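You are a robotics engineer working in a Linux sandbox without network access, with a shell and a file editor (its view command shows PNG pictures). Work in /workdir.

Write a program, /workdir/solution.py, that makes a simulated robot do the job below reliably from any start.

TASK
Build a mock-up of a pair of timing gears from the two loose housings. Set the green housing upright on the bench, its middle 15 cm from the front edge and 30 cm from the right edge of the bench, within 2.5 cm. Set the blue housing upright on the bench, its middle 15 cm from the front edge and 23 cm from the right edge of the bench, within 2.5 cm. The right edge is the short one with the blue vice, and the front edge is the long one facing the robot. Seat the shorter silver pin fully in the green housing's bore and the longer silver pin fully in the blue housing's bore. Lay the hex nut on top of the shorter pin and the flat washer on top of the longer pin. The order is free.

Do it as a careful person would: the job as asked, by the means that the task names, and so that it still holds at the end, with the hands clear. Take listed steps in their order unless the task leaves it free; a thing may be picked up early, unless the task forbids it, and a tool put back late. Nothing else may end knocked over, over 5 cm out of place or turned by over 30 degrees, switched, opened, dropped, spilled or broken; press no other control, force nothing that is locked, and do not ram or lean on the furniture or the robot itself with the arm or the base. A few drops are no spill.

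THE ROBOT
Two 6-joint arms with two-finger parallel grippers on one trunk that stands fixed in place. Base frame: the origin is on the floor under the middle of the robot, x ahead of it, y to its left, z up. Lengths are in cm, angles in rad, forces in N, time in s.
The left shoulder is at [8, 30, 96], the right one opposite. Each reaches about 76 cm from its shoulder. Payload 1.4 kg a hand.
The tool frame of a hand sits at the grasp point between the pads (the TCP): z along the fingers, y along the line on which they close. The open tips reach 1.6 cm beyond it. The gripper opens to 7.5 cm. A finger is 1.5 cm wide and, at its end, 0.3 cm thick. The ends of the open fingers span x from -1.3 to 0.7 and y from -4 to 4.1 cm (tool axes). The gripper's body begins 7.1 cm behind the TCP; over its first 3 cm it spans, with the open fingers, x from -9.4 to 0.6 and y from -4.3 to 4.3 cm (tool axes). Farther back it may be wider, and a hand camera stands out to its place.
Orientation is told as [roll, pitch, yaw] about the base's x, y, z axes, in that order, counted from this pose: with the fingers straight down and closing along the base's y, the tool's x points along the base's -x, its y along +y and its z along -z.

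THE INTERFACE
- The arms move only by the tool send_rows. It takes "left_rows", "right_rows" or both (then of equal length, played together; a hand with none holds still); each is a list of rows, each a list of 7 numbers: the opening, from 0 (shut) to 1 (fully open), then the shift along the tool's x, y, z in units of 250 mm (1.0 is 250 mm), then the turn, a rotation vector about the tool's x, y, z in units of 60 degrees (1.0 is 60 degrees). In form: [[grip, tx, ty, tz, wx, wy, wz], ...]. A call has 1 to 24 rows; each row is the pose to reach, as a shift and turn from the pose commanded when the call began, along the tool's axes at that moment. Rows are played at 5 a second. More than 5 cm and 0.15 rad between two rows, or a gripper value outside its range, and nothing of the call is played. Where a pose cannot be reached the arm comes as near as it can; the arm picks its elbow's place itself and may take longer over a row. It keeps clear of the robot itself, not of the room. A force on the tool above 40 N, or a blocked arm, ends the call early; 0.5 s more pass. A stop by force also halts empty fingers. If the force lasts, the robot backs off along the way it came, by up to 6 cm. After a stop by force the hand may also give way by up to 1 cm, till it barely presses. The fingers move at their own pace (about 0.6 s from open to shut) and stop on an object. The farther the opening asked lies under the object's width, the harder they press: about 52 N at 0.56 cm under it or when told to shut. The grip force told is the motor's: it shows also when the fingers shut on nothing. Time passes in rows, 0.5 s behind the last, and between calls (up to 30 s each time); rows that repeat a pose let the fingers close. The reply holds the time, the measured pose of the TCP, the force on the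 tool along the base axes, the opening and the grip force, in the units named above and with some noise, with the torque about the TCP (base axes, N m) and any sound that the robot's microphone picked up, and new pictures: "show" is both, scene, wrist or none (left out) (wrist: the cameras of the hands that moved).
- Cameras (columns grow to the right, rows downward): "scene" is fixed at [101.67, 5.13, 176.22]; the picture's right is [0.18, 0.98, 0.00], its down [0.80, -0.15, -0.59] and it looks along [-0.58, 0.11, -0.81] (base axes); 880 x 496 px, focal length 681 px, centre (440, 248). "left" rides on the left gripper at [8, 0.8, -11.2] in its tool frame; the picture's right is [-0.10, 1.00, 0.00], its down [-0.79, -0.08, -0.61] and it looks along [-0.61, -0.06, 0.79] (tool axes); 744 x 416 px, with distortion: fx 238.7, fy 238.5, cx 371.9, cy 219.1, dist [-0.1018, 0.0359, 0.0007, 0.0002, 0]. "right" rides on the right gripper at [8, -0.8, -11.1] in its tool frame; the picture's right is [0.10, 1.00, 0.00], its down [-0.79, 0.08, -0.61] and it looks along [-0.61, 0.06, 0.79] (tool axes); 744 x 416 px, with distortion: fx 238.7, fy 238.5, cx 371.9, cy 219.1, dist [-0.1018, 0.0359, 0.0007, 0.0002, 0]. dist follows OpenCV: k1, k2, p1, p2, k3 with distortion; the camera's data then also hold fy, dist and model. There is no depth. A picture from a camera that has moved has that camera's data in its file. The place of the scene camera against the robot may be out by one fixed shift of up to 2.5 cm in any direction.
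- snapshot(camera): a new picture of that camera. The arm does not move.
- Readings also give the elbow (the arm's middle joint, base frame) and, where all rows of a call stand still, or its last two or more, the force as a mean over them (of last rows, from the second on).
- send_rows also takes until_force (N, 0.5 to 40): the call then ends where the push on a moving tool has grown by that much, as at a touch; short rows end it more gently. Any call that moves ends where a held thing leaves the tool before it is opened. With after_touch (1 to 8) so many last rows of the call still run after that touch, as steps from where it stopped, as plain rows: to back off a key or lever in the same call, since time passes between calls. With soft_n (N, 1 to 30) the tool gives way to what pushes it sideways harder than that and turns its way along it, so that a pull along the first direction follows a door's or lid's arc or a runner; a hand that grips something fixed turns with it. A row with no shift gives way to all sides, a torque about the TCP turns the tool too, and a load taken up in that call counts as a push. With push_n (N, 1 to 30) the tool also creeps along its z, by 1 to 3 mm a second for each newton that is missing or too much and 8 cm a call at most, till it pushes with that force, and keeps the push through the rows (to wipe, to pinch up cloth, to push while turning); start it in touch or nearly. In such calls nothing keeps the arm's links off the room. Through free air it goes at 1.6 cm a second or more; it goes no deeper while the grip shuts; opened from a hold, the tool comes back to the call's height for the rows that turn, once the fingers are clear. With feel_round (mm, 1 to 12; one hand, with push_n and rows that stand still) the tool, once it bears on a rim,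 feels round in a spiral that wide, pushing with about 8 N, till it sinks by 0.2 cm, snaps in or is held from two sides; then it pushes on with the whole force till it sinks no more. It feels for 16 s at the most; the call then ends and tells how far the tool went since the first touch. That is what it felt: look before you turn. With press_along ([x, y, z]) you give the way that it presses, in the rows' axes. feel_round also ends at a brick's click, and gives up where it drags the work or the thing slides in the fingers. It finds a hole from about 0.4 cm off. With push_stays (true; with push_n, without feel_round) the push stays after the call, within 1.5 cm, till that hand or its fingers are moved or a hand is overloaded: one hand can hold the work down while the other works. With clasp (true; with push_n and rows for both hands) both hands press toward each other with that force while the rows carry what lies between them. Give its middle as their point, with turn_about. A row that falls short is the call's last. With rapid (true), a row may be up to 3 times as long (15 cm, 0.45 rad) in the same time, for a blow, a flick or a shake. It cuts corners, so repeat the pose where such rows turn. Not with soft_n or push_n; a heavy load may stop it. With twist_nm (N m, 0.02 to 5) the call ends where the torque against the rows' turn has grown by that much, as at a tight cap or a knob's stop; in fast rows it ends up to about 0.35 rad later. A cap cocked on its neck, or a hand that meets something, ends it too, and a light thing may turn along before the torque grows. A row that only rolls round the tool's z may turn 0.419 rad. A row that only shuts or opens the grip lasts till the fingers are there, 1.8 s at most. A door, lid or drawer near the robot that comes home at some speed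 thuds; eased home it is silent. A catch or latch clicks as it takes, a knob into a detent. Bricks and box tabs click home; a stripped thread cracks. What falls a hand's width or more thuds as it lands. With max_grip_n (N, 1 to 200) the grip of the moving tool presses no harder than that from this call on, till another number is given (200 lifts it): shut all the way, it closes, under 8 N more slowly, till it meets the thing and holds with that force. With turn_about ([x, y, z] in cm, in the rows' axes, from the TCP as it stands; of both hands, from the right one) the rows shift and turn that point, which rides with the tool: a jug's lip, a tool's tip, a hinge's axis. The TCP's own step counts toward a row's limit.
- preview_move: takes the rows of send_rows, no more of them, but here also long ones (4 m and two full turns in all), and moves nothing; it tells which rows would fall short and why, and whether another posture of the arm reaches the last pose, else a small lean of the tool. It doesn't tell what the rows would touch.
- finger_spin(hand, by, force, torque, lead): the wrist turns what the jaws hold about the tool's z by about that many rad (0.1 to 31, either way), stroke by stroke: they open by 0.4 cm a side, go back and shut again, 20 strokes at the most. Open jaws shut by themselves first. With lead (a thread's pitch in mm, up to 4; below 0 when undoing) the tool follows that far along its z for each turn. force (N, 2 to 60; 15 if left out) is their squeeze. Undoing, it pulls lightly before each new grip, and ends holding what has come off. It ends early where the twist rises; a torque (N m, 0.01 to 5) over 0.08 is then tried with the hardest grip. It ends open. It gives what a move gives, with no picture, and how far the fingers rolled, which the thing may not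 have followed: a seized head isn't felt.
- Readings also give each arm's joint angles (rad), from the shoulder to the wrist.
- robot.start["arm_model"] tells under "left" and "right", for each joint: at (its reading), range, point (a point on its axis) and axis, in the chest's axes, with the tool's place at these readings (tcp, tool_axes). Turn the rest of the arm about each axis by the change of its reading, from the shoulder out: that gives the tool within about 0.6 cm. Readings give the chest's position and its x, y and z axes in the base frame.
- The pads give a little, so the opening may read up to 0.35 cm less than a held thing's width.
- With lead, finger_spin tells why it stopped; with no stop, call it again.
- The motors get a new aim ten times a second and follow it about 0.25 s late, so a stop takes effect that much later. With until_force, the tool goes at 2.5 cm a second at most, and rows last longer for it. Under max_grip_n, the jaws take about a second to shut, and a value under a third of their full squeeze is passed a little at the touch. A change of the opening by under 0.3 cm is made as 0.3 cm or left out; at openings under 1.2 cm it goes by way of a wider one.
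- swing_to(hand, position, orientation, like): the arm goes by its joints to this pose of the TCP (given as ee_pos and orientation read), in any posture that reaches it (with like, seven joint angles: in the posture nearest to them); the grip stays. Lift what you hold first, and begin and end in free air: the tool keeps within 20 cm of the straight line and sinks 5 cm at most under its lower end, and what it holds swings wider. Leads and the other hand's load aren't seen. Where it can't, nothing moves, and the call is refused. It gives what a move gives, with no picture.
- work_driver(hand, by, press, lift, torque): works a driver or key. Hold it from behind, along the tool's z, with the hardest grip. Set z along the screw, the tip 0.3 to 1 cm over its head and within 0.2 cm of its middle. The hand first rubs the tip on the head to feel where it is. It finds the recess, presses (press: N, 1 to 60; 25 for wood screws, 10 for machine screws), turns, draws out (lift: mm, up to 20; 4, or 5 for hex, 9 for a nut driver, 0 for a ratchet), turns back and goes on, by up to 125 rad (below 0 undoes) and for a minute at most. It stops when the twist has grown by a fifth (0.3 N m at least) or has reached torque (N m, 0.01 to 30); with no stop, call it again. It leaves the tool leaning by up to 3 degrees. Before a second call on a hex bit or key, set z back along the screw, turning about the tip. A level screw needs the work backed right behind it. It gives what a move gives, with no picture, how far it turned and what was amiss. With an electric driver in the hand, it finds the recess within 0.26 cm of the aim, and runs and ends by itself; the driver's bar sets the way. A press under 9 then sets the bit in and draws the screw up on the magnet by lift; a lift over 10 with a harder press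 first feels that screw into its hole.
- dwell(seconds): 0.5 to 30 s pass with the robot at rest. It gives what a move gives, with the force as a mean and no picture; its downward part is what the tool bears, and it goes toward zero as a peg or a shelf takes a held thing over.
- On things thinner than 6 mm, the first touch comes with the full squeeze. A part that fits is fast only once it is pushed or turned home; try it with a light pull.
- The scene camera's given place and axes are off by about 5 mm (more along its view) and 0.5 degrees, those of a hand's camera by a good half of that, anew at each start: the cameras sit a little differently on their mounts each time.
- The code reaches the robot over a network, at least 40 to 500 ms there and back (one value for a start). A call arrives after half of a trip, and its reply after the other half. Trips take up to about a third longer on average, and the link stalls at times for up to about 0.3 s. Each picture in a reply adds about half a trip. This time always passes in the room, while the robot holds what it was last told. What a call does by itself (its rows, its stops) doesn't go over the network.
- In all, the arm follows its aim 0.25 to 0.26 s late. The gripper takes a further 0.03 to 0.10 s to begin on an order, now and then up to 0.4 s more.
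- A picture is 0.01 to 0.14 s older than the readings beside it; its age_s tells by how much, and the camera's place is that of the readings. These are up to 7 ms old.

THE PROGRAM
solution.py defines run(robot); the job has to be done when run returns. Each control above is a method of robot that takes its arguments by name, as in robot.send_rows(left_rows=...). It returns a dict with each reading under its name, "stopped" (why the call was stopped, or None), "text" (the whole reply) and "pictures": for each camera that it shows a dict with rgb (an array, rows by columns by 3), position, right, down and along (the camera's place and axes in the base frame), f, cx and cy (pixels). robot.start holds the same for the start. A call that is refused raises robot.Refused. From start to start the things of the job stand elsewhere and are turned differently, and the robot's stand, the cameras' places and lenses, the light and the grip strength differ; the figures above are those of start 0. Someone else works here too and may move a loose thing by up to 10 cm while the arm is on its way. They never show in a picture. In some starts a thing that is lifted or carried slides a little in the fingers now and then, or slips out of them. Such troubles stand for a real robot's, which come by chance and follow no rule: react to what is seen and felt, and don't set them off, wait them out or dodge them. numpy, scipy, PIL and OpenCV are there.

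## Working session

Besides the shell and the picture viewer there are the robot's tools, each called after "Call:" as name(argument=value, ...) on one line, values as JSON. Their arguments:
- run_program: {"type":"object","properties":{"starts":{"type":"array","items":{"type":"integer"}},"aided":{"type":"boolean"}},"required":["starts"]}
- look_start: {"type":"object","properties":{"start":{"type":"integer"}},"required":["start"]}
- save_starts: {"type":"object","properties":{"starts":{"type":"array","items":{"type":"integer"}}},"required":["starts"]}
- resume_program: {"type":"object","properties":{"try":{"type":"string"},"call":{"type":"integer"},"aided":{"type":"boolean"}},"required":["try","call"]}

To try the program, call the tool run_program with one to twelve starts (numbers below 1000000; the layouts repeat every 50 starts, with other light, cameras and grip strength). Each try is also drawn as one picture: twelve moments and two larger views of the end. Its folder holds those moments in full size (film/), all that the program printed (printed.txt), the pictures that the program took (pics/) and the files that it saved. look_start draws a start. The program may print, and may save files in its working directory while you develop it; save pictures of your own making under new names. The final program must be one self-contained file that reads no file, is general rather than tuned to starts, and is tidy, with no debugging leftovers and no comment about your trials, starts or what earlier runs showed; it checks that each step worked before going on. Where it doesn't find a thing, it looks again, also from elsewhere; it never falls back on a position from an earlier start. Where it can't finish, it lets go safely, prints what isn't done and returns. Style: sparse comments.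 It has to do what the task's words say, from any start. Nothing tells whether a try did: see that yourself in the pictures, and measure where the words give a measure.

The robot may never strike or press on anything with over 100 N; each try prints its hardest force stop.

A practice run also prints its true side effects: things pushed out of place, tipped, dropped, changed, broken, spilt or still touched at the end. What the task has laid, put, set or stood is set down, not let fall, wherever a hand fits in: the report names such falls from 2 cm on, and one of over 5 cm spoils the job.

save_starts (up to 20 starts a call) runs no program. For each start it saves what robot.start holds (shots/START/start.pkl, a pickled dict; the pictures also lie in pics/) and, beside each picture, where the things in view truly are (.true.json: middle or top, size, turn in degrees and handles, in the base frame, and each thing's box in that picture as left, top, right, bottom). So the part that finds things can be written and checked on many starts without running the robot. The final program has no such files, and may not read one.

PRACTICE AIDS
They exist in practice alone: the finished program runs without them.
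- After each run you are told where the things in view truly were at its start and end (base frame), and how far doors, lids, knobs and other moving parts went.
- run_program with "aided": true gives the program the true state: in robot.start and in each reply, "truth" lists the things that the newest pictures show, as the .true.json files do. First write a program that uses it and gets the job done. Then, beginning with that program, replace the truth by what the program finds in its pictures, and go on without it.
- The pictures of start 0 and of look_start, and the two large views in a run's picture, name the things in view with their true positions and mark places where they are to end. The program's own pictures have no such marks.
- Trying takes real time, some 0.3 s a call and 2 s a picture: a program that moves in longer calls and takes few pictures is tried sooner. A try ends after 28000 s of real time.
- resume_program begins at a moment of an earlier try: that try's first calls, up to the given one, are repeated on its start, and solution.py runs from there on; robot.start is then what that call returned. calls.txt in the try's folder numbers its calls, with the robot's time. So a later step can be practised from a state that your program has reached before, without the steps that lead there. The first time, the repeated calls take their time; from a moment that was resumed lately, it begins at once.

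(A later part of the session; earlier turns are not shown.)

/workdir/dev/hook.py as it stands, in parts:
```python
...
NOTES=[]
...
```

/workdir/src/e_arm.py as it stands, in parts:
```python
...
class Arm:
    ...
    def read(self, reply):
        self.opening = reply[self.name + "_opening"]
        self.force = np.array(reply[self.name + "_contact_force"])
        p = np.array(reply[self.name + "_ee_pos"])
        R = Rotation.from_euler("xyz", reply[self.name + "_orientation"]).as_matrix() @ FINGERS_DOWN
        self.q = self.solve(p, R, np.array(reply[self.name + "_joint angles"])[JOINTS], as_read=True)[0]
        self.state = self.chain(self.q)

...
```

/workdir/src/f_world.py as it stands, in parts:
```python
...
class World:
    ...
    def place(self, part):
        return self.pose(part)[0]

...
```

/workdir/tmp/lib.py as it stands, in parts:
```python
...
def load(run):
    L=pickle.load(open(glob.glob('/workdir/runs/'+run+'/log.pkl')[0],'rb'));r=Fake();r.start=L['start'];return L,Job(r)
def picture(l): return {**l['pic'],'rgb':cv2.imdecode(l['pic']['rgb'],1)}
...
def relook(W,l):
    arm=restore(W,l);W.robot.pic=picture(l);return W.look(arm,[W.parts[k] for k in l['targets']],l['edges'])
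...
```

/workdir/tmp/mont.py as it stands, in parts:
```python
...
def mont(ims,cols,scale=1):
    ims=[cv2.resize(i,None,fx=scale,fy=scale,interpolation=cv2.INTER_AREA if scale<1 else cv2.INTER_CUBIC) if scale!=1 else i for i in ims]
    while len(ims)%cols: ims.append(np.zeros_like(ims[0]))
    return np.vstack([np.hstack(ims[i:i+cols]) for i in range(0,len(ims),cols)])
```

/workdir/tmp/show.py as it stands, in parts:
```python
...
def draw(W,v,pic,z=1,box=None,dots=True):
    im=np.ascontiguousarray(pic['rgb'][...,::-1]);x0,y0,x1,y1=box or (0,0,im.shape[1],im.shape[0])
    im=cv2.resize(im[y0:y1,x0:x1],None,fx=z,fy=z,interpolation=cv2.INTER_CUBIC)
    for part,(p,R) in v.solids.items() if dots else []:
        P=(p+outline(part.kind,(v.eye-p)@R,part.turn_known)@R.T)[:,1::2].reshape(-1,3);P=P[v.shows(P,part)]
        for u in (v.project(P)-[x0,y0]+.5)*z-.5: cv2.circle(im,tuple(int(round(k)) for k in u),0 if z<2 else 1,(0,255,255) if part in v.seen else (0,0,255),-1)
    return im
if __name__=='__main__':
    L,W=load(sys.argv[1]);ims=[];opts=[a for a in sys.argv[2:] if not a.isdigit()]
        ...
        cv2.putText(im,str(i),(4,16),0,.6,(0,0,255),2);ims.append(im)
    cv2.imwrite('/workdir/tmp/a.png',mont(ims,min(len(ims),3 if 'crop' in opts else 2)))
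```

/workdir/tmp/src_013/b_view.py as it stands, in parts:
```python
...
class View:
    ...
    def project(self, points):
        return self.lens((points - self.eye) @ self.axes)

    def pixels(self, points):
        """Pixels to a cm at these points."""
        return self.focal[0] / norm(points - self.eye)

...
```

Call:
run_program(starts=[1,2,4,5,6,7,8,9], aided=true)

```text
start 1: the program ran to its end; ended at 796 s after 426 calls; force stops 0; side effects: none; picture: runs/015_start1/film.png
truly, at the start (base frame, cm): spare bearing housing middle [51.0, 22.7, 83.0], turned 173.0 degrees; right bench top top [56.0, 34.0, 82.0], turned -90.0 degrees; chipped bearing housing middle [50.5, -8.5, 83.1], turned -84.0 degrees; short aluminium pin middle [54.2, 11.2, 84.4], turned 82.0 degrees; bore top [51.0, 22.7, 82.0], turned -167.0 degrees; aluminium pin middle [62.0, -19.1, 84.8], turned 64.0 degrees; bore top [50.5, -8.5, 82.0], turned -96.0 degrees; nut middle [49.5, -2.5, 82.4], turned 127.0 degrees; washer middle [43.9, 2.4, 82.1], turned 80.0 degrees; parts scale tare button middle [71.4, 25.5, 83.9], slid to -0.0 (shut 0.0, open 0.2); sponge middle [74.0, 13.0, 83.6]; vice screw bar middle [80.0, -32.5, 86.6], turned to 0.0 degrees (shut 0.0, open 200.0); parts scale middle [80.0, 31.0, 82.9], turned -90.0 degrees; vice jaw middle [80.0, -23.7, 88.4], slid to 0.0 (shut 0.0, open 8.0); pad of batch cards middle [75.0, 50.0, 82.4], turned -93.0 degrees
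truly, at the end (base frame, cm): spare bearing housing middle [56.8, 4.2, 83.0], turned 156.0 degrees; right bench top top [56.0, 34.0, 82.0], turned -90.0 degrees; chipped bearing housing middle [56.6, -3.3, 83.1], turned -83.0 degrees; short aluminium pin middle [56.8, 4.2, 84.4], turned 72.0 degrees; bore top [56.8, 4.2, 82.0], turned 176.0 degrees; aluminium pin middle [56.6, -3.3, 84.8], turned 80.0 degrees; bore top [56.6, -3.3, 82.0], turned -95.0 degrees; nut middle [57.0, 4.3, 87.2], turned 155.0 degrees; washer middle [56.4, -3.5, 87.8], turned 69.0 degrees
truly, parts that move: parts scale tare button slides from 0 (shut) to 2 (open) mm: -0 at the start, -0 to -0 on the way, -0 at the end; vice screw bar turns from 0 (shut) to 200 (open) degrees: 0 at the start, 0 to 0 on the way, 0 at the end; vice jaw slides from 0 (shut) to 80 (open) mm: 0 at the start, 0 to 0 on the way, 0 at the end; spray bottle trigger turns from 0 (shut) to 20 (open) degrees: -0 at the start, -0 to -0 on the way, -0 at the end
Not done: the blue housing is not in its place (it was not found)
Not done: the longer pin is not in its place (it was not found)
Not done: the washer is not in its place
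blue 0.5 green 0.3 short 0.0 z2.4 long 0.0 z2.8 nut 0.2 z5.2 washer 0.3 z5.8
looks 163 cpu 127 ['long it was not found', 'blue it was not found', 'long it was not found', 'blue it was not found', 'long it was not found', 'blue it was not found', 'long it was not found', 'blue it was not found', 'long it was not found', 'blue it was not found']

start 2: the program ran to its end; ended at 608 s after 344 calls; force stops 0; side effects: none; picture: runs/015_start2/film.png
truly, at the start (base frame, cm): spare bearing housing middle [55.8, 14.7, 83.0], turned 85.0 degrees; right bench top top [56.0, 29.0, 82.0], turned -90.0 degrees; chipped bearing housing middle [53.6, -15.6, 83.1], turned 158.0 degrees; short aluminium pin middle [62.9, 23.2, 84.4], turned 9.0 degrees; bore top [55.8, 14.7, 82.0], turned 105.0 degrees; aluminium pin middle [64.4, -6.1, 84.8], turned 74.0 degrees; bore top [53.6, -15.6, 82.0], turned 146.0 degrees; nut middle [47.7, 6.6, 82.4], turned -155.0 degrees; washer middle [43.8, -8.2, 82.1], turned 174.0 degrees; vice jaw middle [80.0, -28.7, 88.4], slid to 0.0 (shut 0.0, open 8.0); vice screw bar middle [80.0, -37.5, 86.6], turned to 0.0 degrees (shut 0.0, open 200.0)
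truly, at the end (base frame, cm): spare bearing housing middle [56.8, -0.8, 83.0], turned 67.0 degrees; right bench top top [56.0, 29.0, 82.0], turned -90.0 degrees; chipped bearing housing middle [56.5, -8.5, 83.1], turned 166.0 degrees; short aluminium pin middle [56.8, -0.8, 84.4], turned -16.0 degrees; bore top [56.8, -0.8, 82.0], turned 87.0 degrees; aluminium pin middle [56.5, -8.5, 84.8], turned 75.0 degrees; bore top [56.5, -8.5, 82.0], turned 154.0 degrees; nut middle [57.0, -0.9, 87.2], turned -151.0 degrees; washer middle [56.1, -8.5, 87.8], turned 169.0 degrees
truly, parts that move: vice jaw slides from 0 (shut) to 80 (open) mm: 0 at the start, 0 to 0 on the way, 0 at the end; vice screw bar turns from 0 (shut) to 200 (open) degrees: 0 at the start, 0 to 0 on the way, 0 at the end; spray bottle trigger turns from 0 (shut) to 20 (open) degrees: -0 at the start, -0 to -0 on the way, -0 at the end; parts scale tare button slides from 0 (shut) to 2 (open) mm: -0 at the start, -0 to -0 on the way, -0 at the end
Not done: the washer is not in its place (it was not found)
blue 0.7 green 0.3 short 0.0 z2.4 long 0.0 z2.8 nut 0.2 z5.2 washer 0.4 z5.8
looks 122 cpu 106 ['washer the grip missed it', 'washer it was not found', 'washer it was not found', 'washer it was not found', 'washer it was not found']

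start 4: the program ran to its end; ended at 690 s after 390 calls; force stops 0; side effects: none; picture: runs/015_start4/film.png
truly, at the start (base frame, cm): spare bearing housing middle [46.7, 13.0, 83.0], turned -102.0 degrees; right bench top top [51.0, 29.0, 82.0], turned -90.0 degrees; chipped bearing housing middle [48.4, -19.3, 83.1], turned 115.0 degrees; short aluminium pin middle [60.4, 1.9, 84.4], turned -162.0 degrees; bore top [46.7, 13.0, 82.0], turned -82.0 degrees; aluminium pin middle [60.4, -7.7, 84.8], turned -126.0 degrees; bore top [48.4, -19.3, 82.0], turned 103.0 degrees; nut middle [50.2, 5.7, 82.4], turned 121.0 degrees; washer middle [40.7, -15.2, 82.1], turned 156.0 degrees; parts scale tare button middle [66.4, 20.5, 83.9], slid to -0.0 (shut 0.0, open 0.2)
truly, at the end (base frame, cm): spare bearing housing middle [52.6, -2.1, 83.0], turned -111.0 degrees; right bench top top [51.0, 29.0, 82.0], turned -90.0 degrees; chipped bearing housing middle [51.9, -8.3, 83.1], turned 126.0 degrees; short aluminium pin middle [52.6, -2.0, 84.4], turned -174.0 degrees; bore top [52.6, -2.1, 82.0], turned -91.0 degrees; aluminium pin middle [52.0, -8.3, 84.8], turned -104.0 degrees; bore top [51.9, -8.3, 82.0], turned 114.0 degrees; nut middle [52.3, -2.1, 87.2], turned 92.0 degrees; washer middle [51.7, -8.3, 87.8], turned 160.0 degrees; parts scale tare button middle [66.4, 20.5, 83.9], slid to -0.0 (shut 0.0, open 0.2)
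truly, parts that move: parts scale tare button slides from 0 (shut) to 2 (open) mm: -0 at the start, -0 to -0 on the way, -0 at the end; vice jaw slides from 0 (shut) to 80 (open) mm: 0 at the start, 0 to 0 on the way, 0 at the end; vice screw bar turns from 0 (shut) to 200 (open) degrees: 0 at the start, 0 to 0 on the way, 0 at the end; spray bottle trigger turns from 0 (shut) to 20 (open) degrees: -0 at the start, -0 to -0 on the way, -0 at the end
Not done: the longer pin is not in its place (it was not found)
Not done: the washer is not in its place
blue 0.3 green 1.3 short 0.1 z2.4 long 0.1 z2.8 nut 0.3 z5.2 washer 0.3 z5.8
looks 132 cpu 120 ['nut the green housing has moved', 'long it was not found', 'long it was not found', 'long it was not found', 'long it was not found', 'long it was not found']

start 5: the program ran to its end; ended at 591 s after 327 calls; force stops 0; side effects: none; picture: runs/015_start5/film.png
truly, at the start (base frame, cm): spare bearing housing middle [49.2, 8.1, 83.0], turned -60.0 degrees; right bench top top [51.0, 24.0, 82.0], turned -90.0 degrees; chipped bearing housing middle [50.7, -26.7, 83.1], turned -176.0 degrees; short aluminium pin middle [59.5, -5.8, 84.4], turned 40.0 degrees; bore top [49.2, 8.1, 82.0], turned -40.0 degrees; aluminium pin middle [64.2, -29.9, 84.8], turned -177.0 degrees; bore top [50.7, -26.7, 82.0], turned 172.0 degrees; nut middle [49.4, 1.2, 82.4], turned 83.0 degrees; washer middle [43.8, -13.2, 82.1], turned -57.0 degrees; parts scale tare button middle [66.4, 15.5, 83.9], slid to -0.0 (shut 0.0, open 0.2)
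truly, at the end (base frame, cm): spare bearing housing middle [51.8, -5.9, 83.0], turned -76.0 degrees; right bench top top [51.0, 24.0, 82.0], turned -90.0 degrees; chipped bearing housing middle [51.8, -13.5, 83.1], turned -158.0 degrees; short aluminium pin middle [51.8, -5.8, 84.4], turned 53.0 degrees; bore top [51.8, -5.9, 82.0], turned -56.0 degrees; aluminium pin middle [51.9, -13.4, 84.8], turned -156.0 degrees; bore top [51.8, -13.5, 82.0], turned -170.0 degrees; nut middle [51.7, -6.1, 87.2], turned 47.0 degrees; washer middle [51.8, -13.5, 87.8], turned -60.0 degrees; parts scale tare button middle [66.4, 15.5, 83.9], slid to -0.0 (shut 0.0, open 0.2)
truly, parts that move: parts scale tare button slides from 0 (shut) to 2 (open) mm: -0 at the start, -0 to -0 on the way, -0 at the end; vice jaw slides from 0 (shut) to 80 (open) mm: 0 at the start, 0 to 0 on the way, 0 at the end; vice screw bar turns from 0 (shut) to 200 (open) degrees: 0 at the start, 0 to 0 on the way, 0 at the end; spray bottle trigger turns from 0 (shut) to 20 (open) degrees: -0 at the start, -0 to -0 on the way, -0 at the end; second right small parts cabinet drawer slides from 0 (shut) to 125 (open) mm: 0 at the start, 0 to 0 on the way, 0 at the end; third right small parts cabinet drawer slides from 0 (shut) to 125 (open) mm: 0 at the start, 0 to 0 on the way, 0 at the end; bottom right small parts cabinet drawer slides from 0 (shut) to 125 (open) mm: 0 at the start, 0 to 0 on the way, 0 at the end
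Not done: the longer pin is not in its place (it was not found)
Not done: the washer is not in its place
blue 0.5 green 0.2 short 0.1 z2.4 long 0.1 z2.8 nut 0.3 z5.2 washer 0.1 z5.8
looks 114 cpu 115 ['long it was not found', 'long it was not found', 'long it was not found', 'long it was not found', 'long it was not found']

start 6: the program ran to its end; ended at 328 s after 216 calls; force stops 0; side effects: none; picture: runs/015_start6/film.png
truly, at the start (base frame, cm): spare bearing housing middle [46.8, 22.0, 83.0], turned 9.0 degrees; right bench top top [51.0, 29.0, 82.0], turned -90.0 degrees; chipped bearing housing middle [43.7, -19.0, 83.1], turned -37.0 degrees; short aluminium pin middle [51.4, 5.0, 84.4], turned -60.0 degrees; bore top [46.8, 22.0, 82.0], turned 29.0 degrees; aluminium pin middle [59.6, -14.0, 84.8], turned -75.0 degrees; bore top [43.7, -19.0, 82.0], turned -49.0 degrees; nut middle [38.3, 9.8, 82.4], turned -163.0 degrees; washer middle [39.7, -6.9, 82.1], turned 52.0 degrees; parts scale tare button middle [66.4, 20.5, 83.9], slid to -0.0 (shut 0.0, open 0.2)
truly, at the end (base frame, cm): spare bearing housing middle [51.7, -0.8, 83.0], turned -34.0 degrees; right bench top top [51.0, 29.0, 82.0], turned -90.0 degrees; chipped bearing housing middle [51.9, -8.3, 83.1], turned -28.0 degrees; short aluminium pin middle [51.8, -0.9, 84.4], turned -64.0 degrees; bore top [51.7, -0.8, 82.0], turned -14.0 degrees; aluminium pin middle [51.9, -8.3, 84.8], turned -56.0 degrees; bore top [51.9, -8.3, 82.0], turned -40.0 degrees; nut middle [51.7, -1.1, 87.2], turned 153.0 degrees; washer middle [52.1, -8.3, 87.8], turned 42.0 degrees; parts scale tare button middle [66.4, 20.5, 83.9], slid to -0.0 (shut 0.0, open 0.2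)
truly, parts that move: parts scale tare button slides from 0 (shut) to 2 (open) mm: -0 at the start, -0 to -0 on the way, -0 at the end; vice jaw slides from 0 (shut) to 80 (open) mm: 0 at the start, 0 to 0 on the way, 0 at the end; vice screw bar turns from 0 (shut) to 200 (open) degrees: 0 at the start, 0 to 0 on the way, 0 at the end; spray bottle trigger turns from 0 (shut) to 20 (open) degrees: -0 at the start, -0 to -0 on the way, -0 at the end
blue 0.3 green 0.4 short 0.1 z2.4 long 0.0 z2.8 nut 0.2 z5.2 washer 0.2 z5.8
looks 59 cpu 23 []

start 7: the program ran to its end; ended at 688 s after 336 calls; force stops 0; side effects: none; picture: runs/015_start7/film.png
truly, at the start (base frame, cm): spare bearing housing middle [48.4, 28.6, 83.0], turned -76.0 degrees; right bench top top [51.0, 34.0, 82.0], turned -90.0 degrees; chipped bearing housing middle [45.4, -6.6, 83.1], turned 161.0 degrees; short aluminium pin middle [58.0, 31.0, 84.4], turned 67.0 degrees; bore top [48.4, 28.6, 82.0], turned -56.0 degrees; aluminium pin middle [59.3, -2.9, 84.8], turned 120.0 degrees; bore top [45.4, -6.6, 82.0], turned 149.0 degrees; nut middle [49.2, 15.3, 82.4], turned 64.0 degrees; washer middle [52.5, -12.1, 82.1], turned 133.0 degrees; vice screw bar middle [75.0, -32.5, 86.6], turned to 0.0 degrees (shut 0.0, open 200.0); vice jaw middle [75.0, -23.7, 88.4], slid to 0.0 (shut 0.0, open 8.0)
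truly, at the end (base frame, cm): spare bearing housing middle [52.4, 3.9, 83.0], turned -107.0 degrees; right bench top top [51.0, 34.0, 82.0], turned -90.0 degrees; chipped bearing housing middle [52.0, -3.2, 83.1], turned 159.0 degrees; short aluminium pin middle [52.4, 3.9, 84.4], turned 41.0 degrees; bore top [52.4, 3.9, 82.0], turned -87.0 degrees; aluminium pin middle [52.0, -3.3, 84.8], turned 129.0 degrees; bore top [52.0, -3.2, 82.0], turned 147.0 degrees; nut middle [52.3, 3.8, 87.2], turned 91.0 degrees; washer middle [51.6, -3.4, 87.8], turned 153.0 degrees; parts scale tare button middle [66.4, 25.5, 83.9], slid to -0.0 (shut 0.0, open 0.2)
truly, parts that move: vice screw bar turns from 0 (shut) to 200 (open) degrees: 0 at the start, 0 to 0 on the way, 0 at the end; vice jaw slides from 0 (shut) to 80 (open) mm: 0 at the start, 0 to 0 on the way, 0 at the end; parts scale tare button slides from 0 (shut) to 2 (open) mm: -0 at the start, -0 to -0 on the way, -0 at the end; spray bottle trigger turns from 0 (shut) to 20 (open) degrees: -0 at the start, -0 to -0 on the way, -0 at the end
Not done: the longer pin is not in its place (it was not found)
Not done: the washer is not in its place
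blue 0.2 green 0.4 short 0.0 z2.4 long 0.1 z2.8 nut 0.1 z5.2 washer 0.4 z5.8
looks 119 cpu 111 ['long it was not found', 'long it was not found', 'long it was not found', 'long it was not found', 'long it was not found']

start 8: the program ran to its end; ended at 594 s after 334 calls; force stops 0; side effects: none; picture: runs/015_start8/film.png
truly, at the start (base frame, cm): spare bearing housing middle [50.5, 20.1, 83.0], turned 71.0 degrees; right bench top top [56.0, 29.0, 82.0], turned -90.0 degrees; chipped bearing housing middle [48.2, -11.3, 83.1], turned -177.0 degrees; short aluminium pin middle [61.0, 12.7, 84.4], turned 119.0 degrees; bore top [50.5, 20.1, 82.0], turned 91.0 degrees; aluminium pin middle [60.8, -14.1, 84.8], turned 134.0 degrees; bore top [48.2, -11.3, 82.0], turned 171.0 degrees; nut middle [51.9, 8.0, 82.4], turned 62.0 degrees; washer middle [48.1, -5.5, 82.1], turned -45.0 degrees
truly, at the end (base frame, cm): spare bearing housing middle [56.8, -0.8, 83.0], turned 57.0 degrees; right bench top top [56.0, 29.0, 82.0], turned -90.0 degrees; chipped bearing housing middle [56.7, -8.2, 83.1], turned -170.0 degrees; short aluminium pin middle [56.8, -0.9, 84.4], turned 106.0 degrees; bore top [56.8, -0.8, 82.0], turned 77.0 degrees; aluminium pin middle [56.7, -8.2, 84.8], turned 141.0 degrees; bore top [56.7, -8.2, 82.0], turned 178.0 degrees; nut middle [56.9, -0.8, 87.2], turned 90.0 degrees; washer middle [56.7, -8.2, 87.8], turned -51.0 degrees
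truly, parts that move: vice jaw slides from 0 (shut) to 80 (open) mm: 0 at the start, 0 to 0 on the way, 0 at the end; parts scale tare button slides from 0 (shut) to 2 (open) mm: -0 at the start, -0 to -0 on the way, -0 at the end; spray bottle trigger turns from 0 (shut) to 20 (open) degrees: -0 at the start, -0 to -0 on the way, -0 at the end; vice screw bar turns from 0 (shut) to 200 (open) degrees: 0 at the start, 0 to 0 on the way, 0 at the end
Not done: the longer pin is not in its place (it was not found)
Not done: the washer is not in its place
blue 0.4 green 0.3 short 0.1 z2.4 long 0.0 z2.8 nut 0.1 z5.2 washer 0.0 z5.8
looks 120 cpu 117 ['long it was not found', 'long it was not found', 'long it was not found', 'long it was not found', 'long it was not found']

start 9: the program ran to its end; ended at 626 s after 359 calls; force stops 0; side effects: none; picture: runs/015_start9/film.png
truly, at the start (base frame, cm): spare bearing housing middle [46.9, 27.3, 83.0], turned 30.0 degrees; right bench top top [51.0, 34.0, 82.0], turned -90.0 degrees; chipped bearing housing middle [46.1, -11.9, 83.1], turned -92.0 degrees; short aluminium pin middle [58.2, 22.4, 84.4], turned 141.0 degrees; bore top [46.9, 27.3, 82.0], turned 50.0 degrees; aluminium pin middle [64.1, -18.4, 84.8], turned 25.0 degrees; bore top [46.1, -11.9, 82.0], turned -104.0 degrees; nut middle [41.5, 20.2, 82.4], turned 84.0 degrees; washer middle [38.4, -7.7, 82.1], turned 148.0 degrees
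truly, at the end (base frame, cm): spare bearing housing middle [51.5, 4.4, 83.0], turned 4.0 degrees; right bench top top [51.0, 34.0, 82.0], turned -90.0 degrees; chipped bearing housing middle [52.3, -3.3, 83.1], turned -86.0 degrees; short aluminium pin middle [51.5, 4.5, 84.4], turned 110.0 degrees; bore top [51.5, 4.4, 82.0], turned 24.0 degrees; aluminium pin middle [52.3, -3.3, 84.8], turned 54.0 degrees; bore top [52.3, -3.3, 82.0], turned -98.0 degrees; nut middle [51.6, 4.3, 87.2], turned 91.0 degrees; washer middle [52.2, -3.4, 87.8], turned 143.0 degrees; parts scale tare button middle [66.4, 25.5, 83.9], slid to -0.0 (shut 0.0, open 0.2)
truly, parts that move: parts scale tare button slides from 0 (shut) to 2 (open) mm: -0 at the start, -0 to -0 on the way, -0 at the end; vice jaw slides from 0 (shut) to 80 (open) mm: 0 at the start, 0 to 0 on the way, 0 at the end; vice screw bar turns from 0 (shut) to 200 (open) degrees: 0 at the start, 0 to 0 on the way, 0 at the end; spray bottle trigger turns from 0 (shut) to 20 (open) degrees: -0 at the start, -0 to -0 on the way, -0 at the end; third right small parts cabinet drawer slides from 0 (shut) to 125 (open) mm: 0 at the start, 0 to 0 on the way, 0 at the end; bottom right small parts cabinet drawer slides from 0 (shut) to 125 (open) mm: 0 at the start, 0 to 0 on the way, 0 at the end
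Not done: the longer pin is not in its place (it was not found)
Not done: the washer is not in its place
blue 0.4 green 0.6 short 0.1 z2.4 long 0.0 z2.8 nut 0.2 z5.2 washer 0.1 z5.8
looks 131 cpu 127 ['long it was not found', 'long it was not found', 'long it was not found', 'long it was not found', 'long it was not found']
```

```bash
cd /workdir && for s in 1 5 8 2; do echo "== $s"; awk '/plan washer/{f=1} f' runs/015_start$s/out.txt | grep -v "plan" | awk '/TROUBLE.*not found/{exit} {print}' | cut -c1-150 | head -32; done
```

```text
== 1
     L51 r bl 0.66/1.7 lo 0.71/0.6 wa 0.42/1.0 jump [0.05 0.23 0.01]
     L52 r bl 0.76/1.1 lo 0.64/2.4 wa 0.88/0.4 jump [-0.13  0.11 -0.04]
186 at [ 0.09 -0.06  0.28] | T [-12.7   5.7] z-0.03 tilt 0
187 grip 2.24 | T [-12.9   5.9] z-0.03 tilt 0
187 leg 9 1.56 | T [-12.9   5.9] z-0.03 tilt 0
190 leg 5 5.67 | T [-5.2  2.1] z1.67 tilt 9
     L53 r bl 0.82/1.5 gr 0.75/0.7 lo 0.73/1.3 sh 0.61/1.8 nu 0.63/1.5 wa 0.56/0.3 jump [-0.18  0.14  0.12]
     L54 r bl 0.84/1.6 gr 0.86/0.2 lo 0.62/0.2 sh 0.53/0.7 nu 0.62/0.6 wa 0.62/1.9 jump [0.05 0.04 0.03]
     L55 r bl 0.82/1.3 gr 0.82/0.6 lo 0.61/0.7 sh 0.47/0.7 nu 0.56/1.9 wa 0.66/0.3 jump [ 0.01 -0.06 -0.04]
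205 down [-0.07  0.    0.28] | T [-0.2 -0.2] z6.08 tilt 17
     L56 r bl 0.83/1.2 gr 0.82/0.5 sh 0.58/1.4 nu 0.63/1.1 wa 0.74/0.9 jump [-0.02  0.1   0.06]
208 left [-0.2  -0.22  0.  ] True | T [-0.2 -0.2] z5.67 tilt 0
     L57 s bl 0.72/0.1 gr 0.76/0.3 sh 0.34/0.3 nu 0.60/0.4 wa 0.63/1.3 edges [ 0.03 -0.03] [11  4] jump 
     L58 s bl 0.72/0.1 gr 0.76/0.3 sh 0.36/0.3 nu 0.61/0.4 wa 0.62/0.7 edges [ 0.04 -0.  ] [11  4] jump 
211 find blue
     L59 r bl 0.75/0.4 gr 0.84/0.3 wa 0.79/1.1 edges [-0.2   0.15] [3 2] jump [-0.   -0.02  0.02]
213 find long
     L60 r bl 0.84/1.2 gr 0.86/0.2 sh 0.46/2.9 wa 0.85/1.2 edges [-0.1  0.1] [3 1] jump [-0.1  -0.07  0.05]
     L61 r bl 0.70/0.7 gr 0.78/1.7 sh 0.49/0.6 wa 0.76/1.9 edges [-0.13   nan] [3] jump [-0.02 -0.03 -0.04]
     L62 r bl 0.49/0.1 gr 0.78/0.4 sh 0.40/0.7 nu 0.60/1.2 wa 0.71/1.8 jump [ 0.    0.23 -0.04]
     L63 r bl 0.76/0.8 gr 0.80/0.9 wa 0.69/1.4 edges [-0.03  0.2 ] [3 1] jump [-0.08  0.14  0.02]
     L64 s bl 0.50/0.5 gr 0.74/0.5 sh 0.35/0.3 nu 0.59/0.4 wa 0.62/0.5 edges [ 0.05 -0.  ] [11  4] jump 
     L65 s bl 0.50/0.1 gr 0.74/0.5 sh 0.34/0.3 nu 0.59/0.4 wa 0.62/0.5 edges [ 0.04 -0.  ] [11  4] jump 
     L66 r gr 0.86/1.1 edges [ 0.1  -0.07] [7 4] jump [0.02 0.02 0.04]
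     L67 l bl 0.57/1.2 gr 0.77/0.6 wa 0.72/0.5 edges [0.05 0.1 ] [6 1] jump [-0.    0.15  0.16]
     L68 l bl 0.61/1.6 edges [-0.01   nan] [8] jump [-0.03 -0.05  0.04]
     L69 l bl 0.62/2.0 gr 0.82/0.1 sh 0.44/0.9 edges [-0.17   nan] [7] jump [ 0.08 -0.09  0.17]
     L70 l bl 0.62/3.3 gr 0.82/1.5 sh 0.58/0.9 nu 0.64/1.0 jump [ 0.24 -0.03  0.19]
     L71 l bl 0.49/0.1 gr 0.83/0.8 sh 0.70/0.9 nu 0.66/0.5 wa 0.59/0.9 jump [ 0.16 -0.1   0.08]
     L72 r bl 0.53/1.7 gr 0.81/0.1 sh 0.54/2.6 wa 0.78/2.2 edges [ 0.  -0.2] [3 3] jump [ 0.06 -0.06  0.  ]
== 5
     L52 r bl 0.70/0.5 gr 0.87/0.5 lo 0.62/1.0 sh 0.36/1.2 wa 0.41/1.0 jump [-0.07 -0.03  0.14]
     L53 r wa 0.66/1.0 jump [-0.03  0.01 -0.05]
194 at [0.13 0.   0.13] | T [-8.1  0.2] z-0.03 tilt 0
195 grip 2.27 | T [-8.2  0.2] z-0.03 tilt 0
195 leg 2 1.40 | T [-8.2  0.2] z-0.03 tilt 0
198 leg 8 4.96 | T [-7.2  0.6] z2.17 tilt 2
     L54 r bl 0.75/0.1 gr 0.82/0.9 lo 0.63/1.9 sh 0.48/1.7 nu 0.70/0.6 wa 0.53/0.8 jump [-0.04  0.21  0.15]
     L55 r bl 0.75/1.7 gr 0.85/0.2 lo 0.69/0.6 sh 0.42/2.7 nu 0.72/1.1 wa 0.54/0.6 jump [-0.01 -0.02 -0.03]
     L56 r bl 0.78/1.0 gr 0.82/0.3 lo 0.72/0.7 sh 0.51/0.3 nu 0.70/0.0 wa 0.51/0.8 jump [-0.01  0.01  0.06]
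211 down [-0.   -0.02  0.22] | T [-0.2 -0.1] z5.88 tilt 5
     L57 r bl 0.76/0.5 gr 0.84/0.3 sh 0.40/1.4 nu 0.71/1.8 wa 0.67/0.7 jump [0.   0.09 0.04]
214 left [-0.1  -0.12  0.  ] True | T [-0.1 -0.1] z5.67 tilt 0
     L58 s bl 0.75/1.3 gr 0.69/1.0 sh 0.64/1.6 nu 0.72/0.6 wa 0.46/2.2 edges [0.03 0.  ] [11  4] jump 
     L59 s bl 0.74/1.3 gr 0.71/1.0 sh 0.61/0.6 nu 0.71/0.6 wa 0.48/2.2 edges [0.02 0.  ] [11  4] jump 
217 find blue
     L60 r bl 0.77/0.7 gr 0.80/0.1 wa 0.73/0.9 edges [0.  0.1] [1 2] jump [ 0.06 -0.04  0.03]
219 find long
     L61 r bl 0.71/0.6 gr 0.86/0.6 nu 0.70/1.4 wa 0.66/1.5 edges [0. 0.] [1 2] jump [ 0.01 -0.02  0.05]
     L62 r bl 0.74/1.2 gr 0.73/0.5 sh 0.58/1.8 nu 0.60/0.3 wa 0.79/1.5 edges [-0.2  nan] [3] jump [-0.13  0.01  0.01]
     L63 r bl 0.70/1.3 gr 0.77/0.2 sh 0.43/2.1 nu 0.79/1.1 wa 0.44/1.9 edges [ nan 0.03] [0 4] jump [0.06 0.02 0.03]
     L64 r bl 0.72/0.3 gr 0.81/0.8 wa 0.70/1.8 edges [-0.15  0.1 ] [2 1] jump [-0.13  0.13  0.01]
     L65 s bl 0.54/0.9 gr 0.70/1.0 sh 0.61/0.6 nu 0.69/0.6 wa 0.46/2.2 edges [0.02 0.  ] [11  4] jump 
     L66 s bl 0.56/1.3 gr 0.71/1.0 sh 0.60/0.6 nu 0.71/0.6 wa 0.48/2.2 edges [0.02 0.  ] [11  4] jump 
     L67 r bl 0.56/1.9 gr 0.82/0.6 sh 0.49/0.7 edges [-0.05 -0.4 ] [8 2] jump [ 0.01 -0.04  0.08]
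     L68 r bl 0.64/0.8 gr 0.81/1.0 sh 0.33/1.7 nu 0.71/0.6 wa 0.64/0.2 edges [-0.23  0.05] [7 2] jump [0.03 0.04 0.01]
     L69 l gr 0.76/0.5 sh 0.40/1.4 nu 0.50/0.3 edges [-0.07   nan] [6] jump [ 0.01 -0.03  0.1 ]
     L70 l bl 0.67/1.2 gr 0.74/0.2 sh 0.58/1.1 edges [-0.1  nan] [8] jump [-0.11 -0.02  0.13]
     L71 l bl 0.54/0.8 gr 0.76/0.4 sh 0.57/0.8 jump [ 0.08  0.02 -0.05]
     L72 r bl 0.70/1.2 gr 0.81/0.6 sh 0.60/1.4 nu 0.71/1.1 wa 0.81/0.5 edges [0.03  nan] [4] jump [0.1  0.05 0.03]
     L73 r bl 0.53/0.1 gr 0.82/0.8 sh 0.48/1.8 nu 0.72/0.8 wa 0.54/1.2 jump [-0.02  0.05  0.15]
== 8
     L52 r bl 0.76/0.4 gr 0.77/0.5 sh 0.48/1.9 nu 0.71/0.4 wa 0.44/1.5 jump [ 0.08 -0.09  0.03]
     L53 r wa 0.60/1.1 jump [-0.01 -0.01 -0.05]
185 at [-0.06  0.01  0.18] | T [-8.6  2.7] z-0.03 tilt 0
186 grip 2.25 | T [-8.6  2.7] z-0.03 tilt 0
186 leg 4 1.40 | T [-8.6  2.7] z-0.03 tilt 0
189 leg 7 6.32 | T [-6.6  2.2] z0.88 tilt 3
     L54 r bl 0.82/0.9 gr 0.80/0.6 lo 0.81/0.4 sh 0.49/0.7 nu 0.73/1.1 wa 0.67/1.0 jump [-0.11  0.13  0.1 ]
     L55 r bl 0.81/0.6 gr 0.81/0.1 lo 0.71/0.7 sh 0.55/0.2 nu 0.72/0.6 wa 0.69/1.7 jump [0.02 0.07 0.02]
     L56 r bl 0.80/0.5 gr 0.82/0.7 sh 0.52/1.2 nu 0.70/1.2 wa 0.57/1.6 jump [-0.05  0.   -0.06]
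202 down [0.03 0.06 0.56] | T [0. 0.] z6.38 tilt 13
     L57 r bl 0.80/0.4 gr 0.78/0.5 sh 0.52/0.6 nu 0.71/0.5 wa 0.82/0.4 jump [ 0.02 -0.05  0.07]
205 left [0.1 0.  0. ] True | T [0. 0.] z5.67 tilt 0
     L58 s bl 0.81/0.1 gr 0.77/0.5 sh 0.44/1.2 nu 0.62/0.6 wa 0.74/0.5 edges [ 0.01 -0.  ] [11  4] jump 
     L59 s bl 0.79/0.1 gr 0.76/0.5 sh 0.45/1.2 nu 0.61/0.6 wa 0.74/0.5 edges [0.01 0.  ] [11  4] jump 
208 find blue
     L60 r bl 0.80/0.4 gr 0.79/1.1 wa 0.78/0.5 edges [-0.1 -0. ] [4 2] jump [ 0.05 -0.04  0.07]
210 find long
     L61 r bl 0.82/0.1 gr 0.79/0.8 wa 0.81/1.0 edges [-0.1 -0. ] [4 2] jump [-0.04  0.04  0.06]
     L62 r bl 0.80/0.2 gr 0.82/0.4 sh 0.64/2.0 nu 0.61/0.5 wa 0.78/0.7 edges [-0.1  nan] [3] jump [ 0.01 -0.02  0.02]
     L63 r bl 0.63/2.2 gr 0.84/1.1 sh 0.51/0.9 nu 0.78/1.7 wa 0.62/3.0 jump [0.06 0.07 0.04]
     L64 r bl 0.73/0.1 gr 0.70/0.1 wa 0.68/2.0 edges [-0.2 -0. ] [3 1] jump [-0.13  0.14  0.03]
     L65 s bl 0.50/0.1 gr 0.75/0.6 sh 0.47/1.8 nu 0.60/0.3 wa 0.73/0.5 edges [ 0.01 -0.  ] [11  3] jump 
     L66 s bl 0.51/0.1 gr 0.75/0.6 sh 0.46/1.8 nu 0.60/0.3 wa 0.73/0.5 edges [0.01 0.  ] [11  4] jump 
     L67 r gr 0.80/1.3 sh 0.56/0.1 edges [ 0.03 -0.  ] [7 3] jump [0.08 0.03 0.05]
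     L68 r bl 0.53/0.2 gr 0.74/0.2 sh 0.34/0.6 nu 0.61/0.6 wa 0.74/1.1 edges [ 0. -0.] [7 3] jump [-0.02 -0.04  0.05]
     L69 l nu 0.49/4.0 edges [0.29  nan] [7] jump [ 0.13 -0.06  0.26]
     L70 l bl 0.60/0.2 gr 0.80/0.8 sh 0.52/2.1 edges [-0.01   nan] [8] jump [-0.12 -0.   -0.04]
     L71 l bl 0.60/2.0 gr 0.85/1.1 sh 0.53/0.8 jump [0.13 0.05 0.1 ]
     L72 r bl 0.54/0.8 gr 0.79/0.4 sh 0.43/1.2 nu 0.76/0.5 wa 0.79/0.6 edges [-0.13  0.  ] [3 1] jump [0.03 0.02 0.13]
     L73 r bl 0.48/0.3 gr 0.79/0.4 sh 0.46/1.8 nu 0.66/1.1 wa 0.75/0.6 edges [ nan -0.1] [0 3] jump [-0.09  0.05  0.07]
== 2
     L50 r gr 0.79/0.4 wa 0.49/3.1 jump [-0.15  0.12  0.13]
     L51 r wa 0.83/0.9 jump [-0.03  0.05 -0.09]
178 at [ 0.03 -0.11  0.23] | T [-13.    0.1] z-0.03 tilt 0
179 grip 2.26 | T [-13.    0.3] z-0.03 tilt 0
179 leg 8 1.40 | T [-13.    0.3] z-0.03 tilt 0
183 leg 6 4.49 | T [-6.1  0.5] z2.88 tilt 9
     L52 r bl 0.67/0.8 gr 0.80/1.0 lo 0.74/2.5 sh 0.54/1.9 nu 0.75/0.4 wa 0.65/0.5 jump [-0.08  0.24  0.13]
     L53 r bl 0.71/1.0 gr 0.82/0.6 lo 0.70/0.6 sh 0.62/2.1 nu 0.73/1.8 wa 0.65/0.7 jump [ 0.03  0.03 -0.06]
     L54 r bl 0.78/0.7 gr 0.85/1.1 sh 0.55/0.7 nu 0.69/0.7 wa 0.42/0.8 jump [-0.04  0.03  0.  ]
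196 down [ 0.01 -0.06  0.53] | T [-0.1 -0.1] z6.28 tilt 18
     L55 r bl 0.68/0.4 gr 0.80/0.6 sh 0.56/1.4 nu 0.73/0.7 wa 0.79/0.5 jump [ 0.    0.16 -0.01]
199 left [ 0.01 -0.07  0.  ] True | T [-0.1 -0.1] z5.67 tilt 0
     L56 s bl 0.61/1.4 gr 0.77/0.6 sh 0.61/0.9 nu 0.66/0.1 wa 0.55/5.5 edges [ 0.05 -0.  ] [11  4] jump 
     L57 r bl 0.66/0.8 gr 0.84/0.6 lo 0.70/0.7 sh 0.49/1.1 nu 0.80/0.6 wa 0.52/5.1 jump [ 0.07 -0.06  0.08]
     L58 r bl 0.71/1.2 gr 0.81/0.1 lo 0.66/3.2 sh 0.61/0.0 nu 0.74/1.3 wa 0.78/3.8 jump [ 0.01 -0.   -0.02]
209 at [-0.06 -0.03  0.02] | T [-0.1 -0.1] z5.67 tilt 0
210 grip 0.00 | T [-0.5 -0.1] z5.78 tilt 3
212 TROUBLE washer the grip missed it | T [-0.4  0. ] z5.67 tilt 0
     L59 s bl 0.58/1.4 gr 0.75/1.5 lo 0.71/3.6 sh 0.62/0.9 nu 0.65/0.7 wa 0.45/1.1 edges [0.1  0.08] [11  4] jump 
214 find washer
     L60 r bl 0.66/1.4 gr 0.81/0.6 lo 0.73/0.1 sh 0.62/0.8 nu 0.80/1.3 wa 0.26/10.9 jump [ 0.16  0.13 -0.12]
     L61 r bl 0.64/1.1 gr 0.75/1.2 lo 0.56/1.7 sh 0.63/1.4 nu 0.67/1.8 wa 0.30/5.0 jump [ 0.08  0.16 -0.02]
     L62 r bl 0.55/0.6 gr 0.92/0.4 lo 0.89/2.5 sh 0.64/2.4 nu 0.75/0.3 wa 0.07/5.0 jump [ 0.22  0.09 -0.09]
     L63 r bl 0.63/1.2 gr 0.83/0.4 lo 0.76/2.2 sh 0.55/1.3 nu 0.75/1.1 wa 0.28/10.2 jump [0.01 0.26 0.03]
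     L64 s bl 0.57/0.8 gr 0.77/1.5 lo 0.68/2.9 sh 0.62/0.9 nu 0.65/0.7 edges [0.15 0.1 ] [11  4] jump 
     also wa* 0.42/0.0 wa 0.42/0.1
     L65 r wa 0.06/3.9 edges [-0.11  0.03] [7 3] jump [ 0.02 -0.    0.01]
     L66 r gr 0.79/0.1 wa -0.08/0.1 edges [-0. -0.] [5 2] jump [0.03 0.   0.  ]
     L67 r bl 0.68/1.9 wa 0.03/2.1 edges [0.05 0.2 ] [8 1] jump [0.11 0.23 0.16]
     L68 r bl 0.71/1.4 gr 0.68/0.5 lo 0.56/2.6 sh 0.49/2.0 wa 0.19/7.7 edges [0.  0.1] [5 1] jump [0.02 0.13 0.13]
     L69 s bl 0.62/1.5 gr 0.77/1.5 lo 0.66/2.1 sh 0.63/0.9 nu 0.65/0.7 edges [0.15 0.1 ] [11  4] jump 
     L70 r gr 0.83/0.9 sh 0.53/0.7 edges [0.11 0.03] [7 3] jump [ 0.1  -0.03  0.1 ]
```

```bash
cd /workdir && cat > tmp/zoom.py <<'EOF'
# zoom.py run kind idx... : crops round a part's true place
exec(open('/workdir/tmp/show.py').read().split("if __name__")[0])
L,W=load(sys.argv[1]);kind=sys.argv[2];ims=[]
for i in [int(a) for a in sys.argv[3:] if a.isdigit()]:
    l=L['looks'][i];NOTES.clear();v=relook(W,l);pic=picture(l)
    c=v.project(np.array(l['truth'][kind]['centre'],float));h=int(np.clip(v.pixels(np.array(l['truth'][kind]['centre'],float))*4.5,25,75))
    x0=int(np.clip(c[0]-h,0,pic['rgb'].shape[1]-2*h));y0=int(np.clip(c[1]-h,0,pic['rgb'].shape[0]-2*h))
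    pair=[draw(W,v,pic,150/h,(x0,y0,x0+2*h,y0+2*h),d) for d in(False,True)]
    pair=[cv2.resize(np.ascontiguousarray(im[::-1,::-1]) if v.arm else im,(300,300)) for im in pair]
    im=np.vstack(pair);cv2.putText(im,str(i),(4,16),0,.6,(0,0,255),2);ims.append(im)
    p=W.parts[kind];print(i,' '.join(NOTES),'| est',W.place(p) if p.known else None,'true',l['truth'][kind]['centre'])
cv2.imwrite('/workdir/tmp/a.png',mont(ims,min(len(ims),6)))
EOF
python3 tmp/zoom.py 015_start2 washer 55 56 57 58 60 61
```

```text
55 bl 0.68/0.4 gr 0.80/0.6 sh 0.56/1.4 nu 0.73/0.7 wa 0.79/0.5 | est [56.81 -8.03 87.7 ] true [56.7, -8.4, 87.8]
56 bl 0.61/1.4 gr 0.77/0.6 sh 0.61/0.9 nu 0.66/0.1 wa 0.55/5.5 edges [0.05 0.  ] [11  4] | est [57.23 -7.36 87.7 ] true [56.7, -8.4, 87.8]
57 bl 0.66/0.8 gr 0.84/0.6 lo 0.70/0.7 sh 0.49/1.1 nu 0.80/0.6 wa 0.52/5.1 | est [57.32 -7.65 87.7 ] true [56.7, -8.4, 87.8]
58 bl 0.71/1.2 gr 0.81/0.1 lo 0.66/3.2 sh 0.61/0.0 nu 0.74/1.3 wa 0.78/3.8 | est [57.32 -7.66 87.7 ] true [56.7, -8.4, 87.8]
60 bl 0.66/1.4 gr 0.81/0.6 lo 0.73/0.1 sh 0.62/0.8 nu 0.80/1.3 wa 0.26/10.9 | est [57.5 -7.2 87.7] true [56.1, -8.5, 87.8]
61 bl 0.64/1.1 gr 0.75/1.2 lo 0.56/1.7 sh 0.63/1.4 nu 0.67/1.8 wa 0.30/5.0 | est [57.51 -7.19 87.7 ] true [56.1, -8.5, 87.8]
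```

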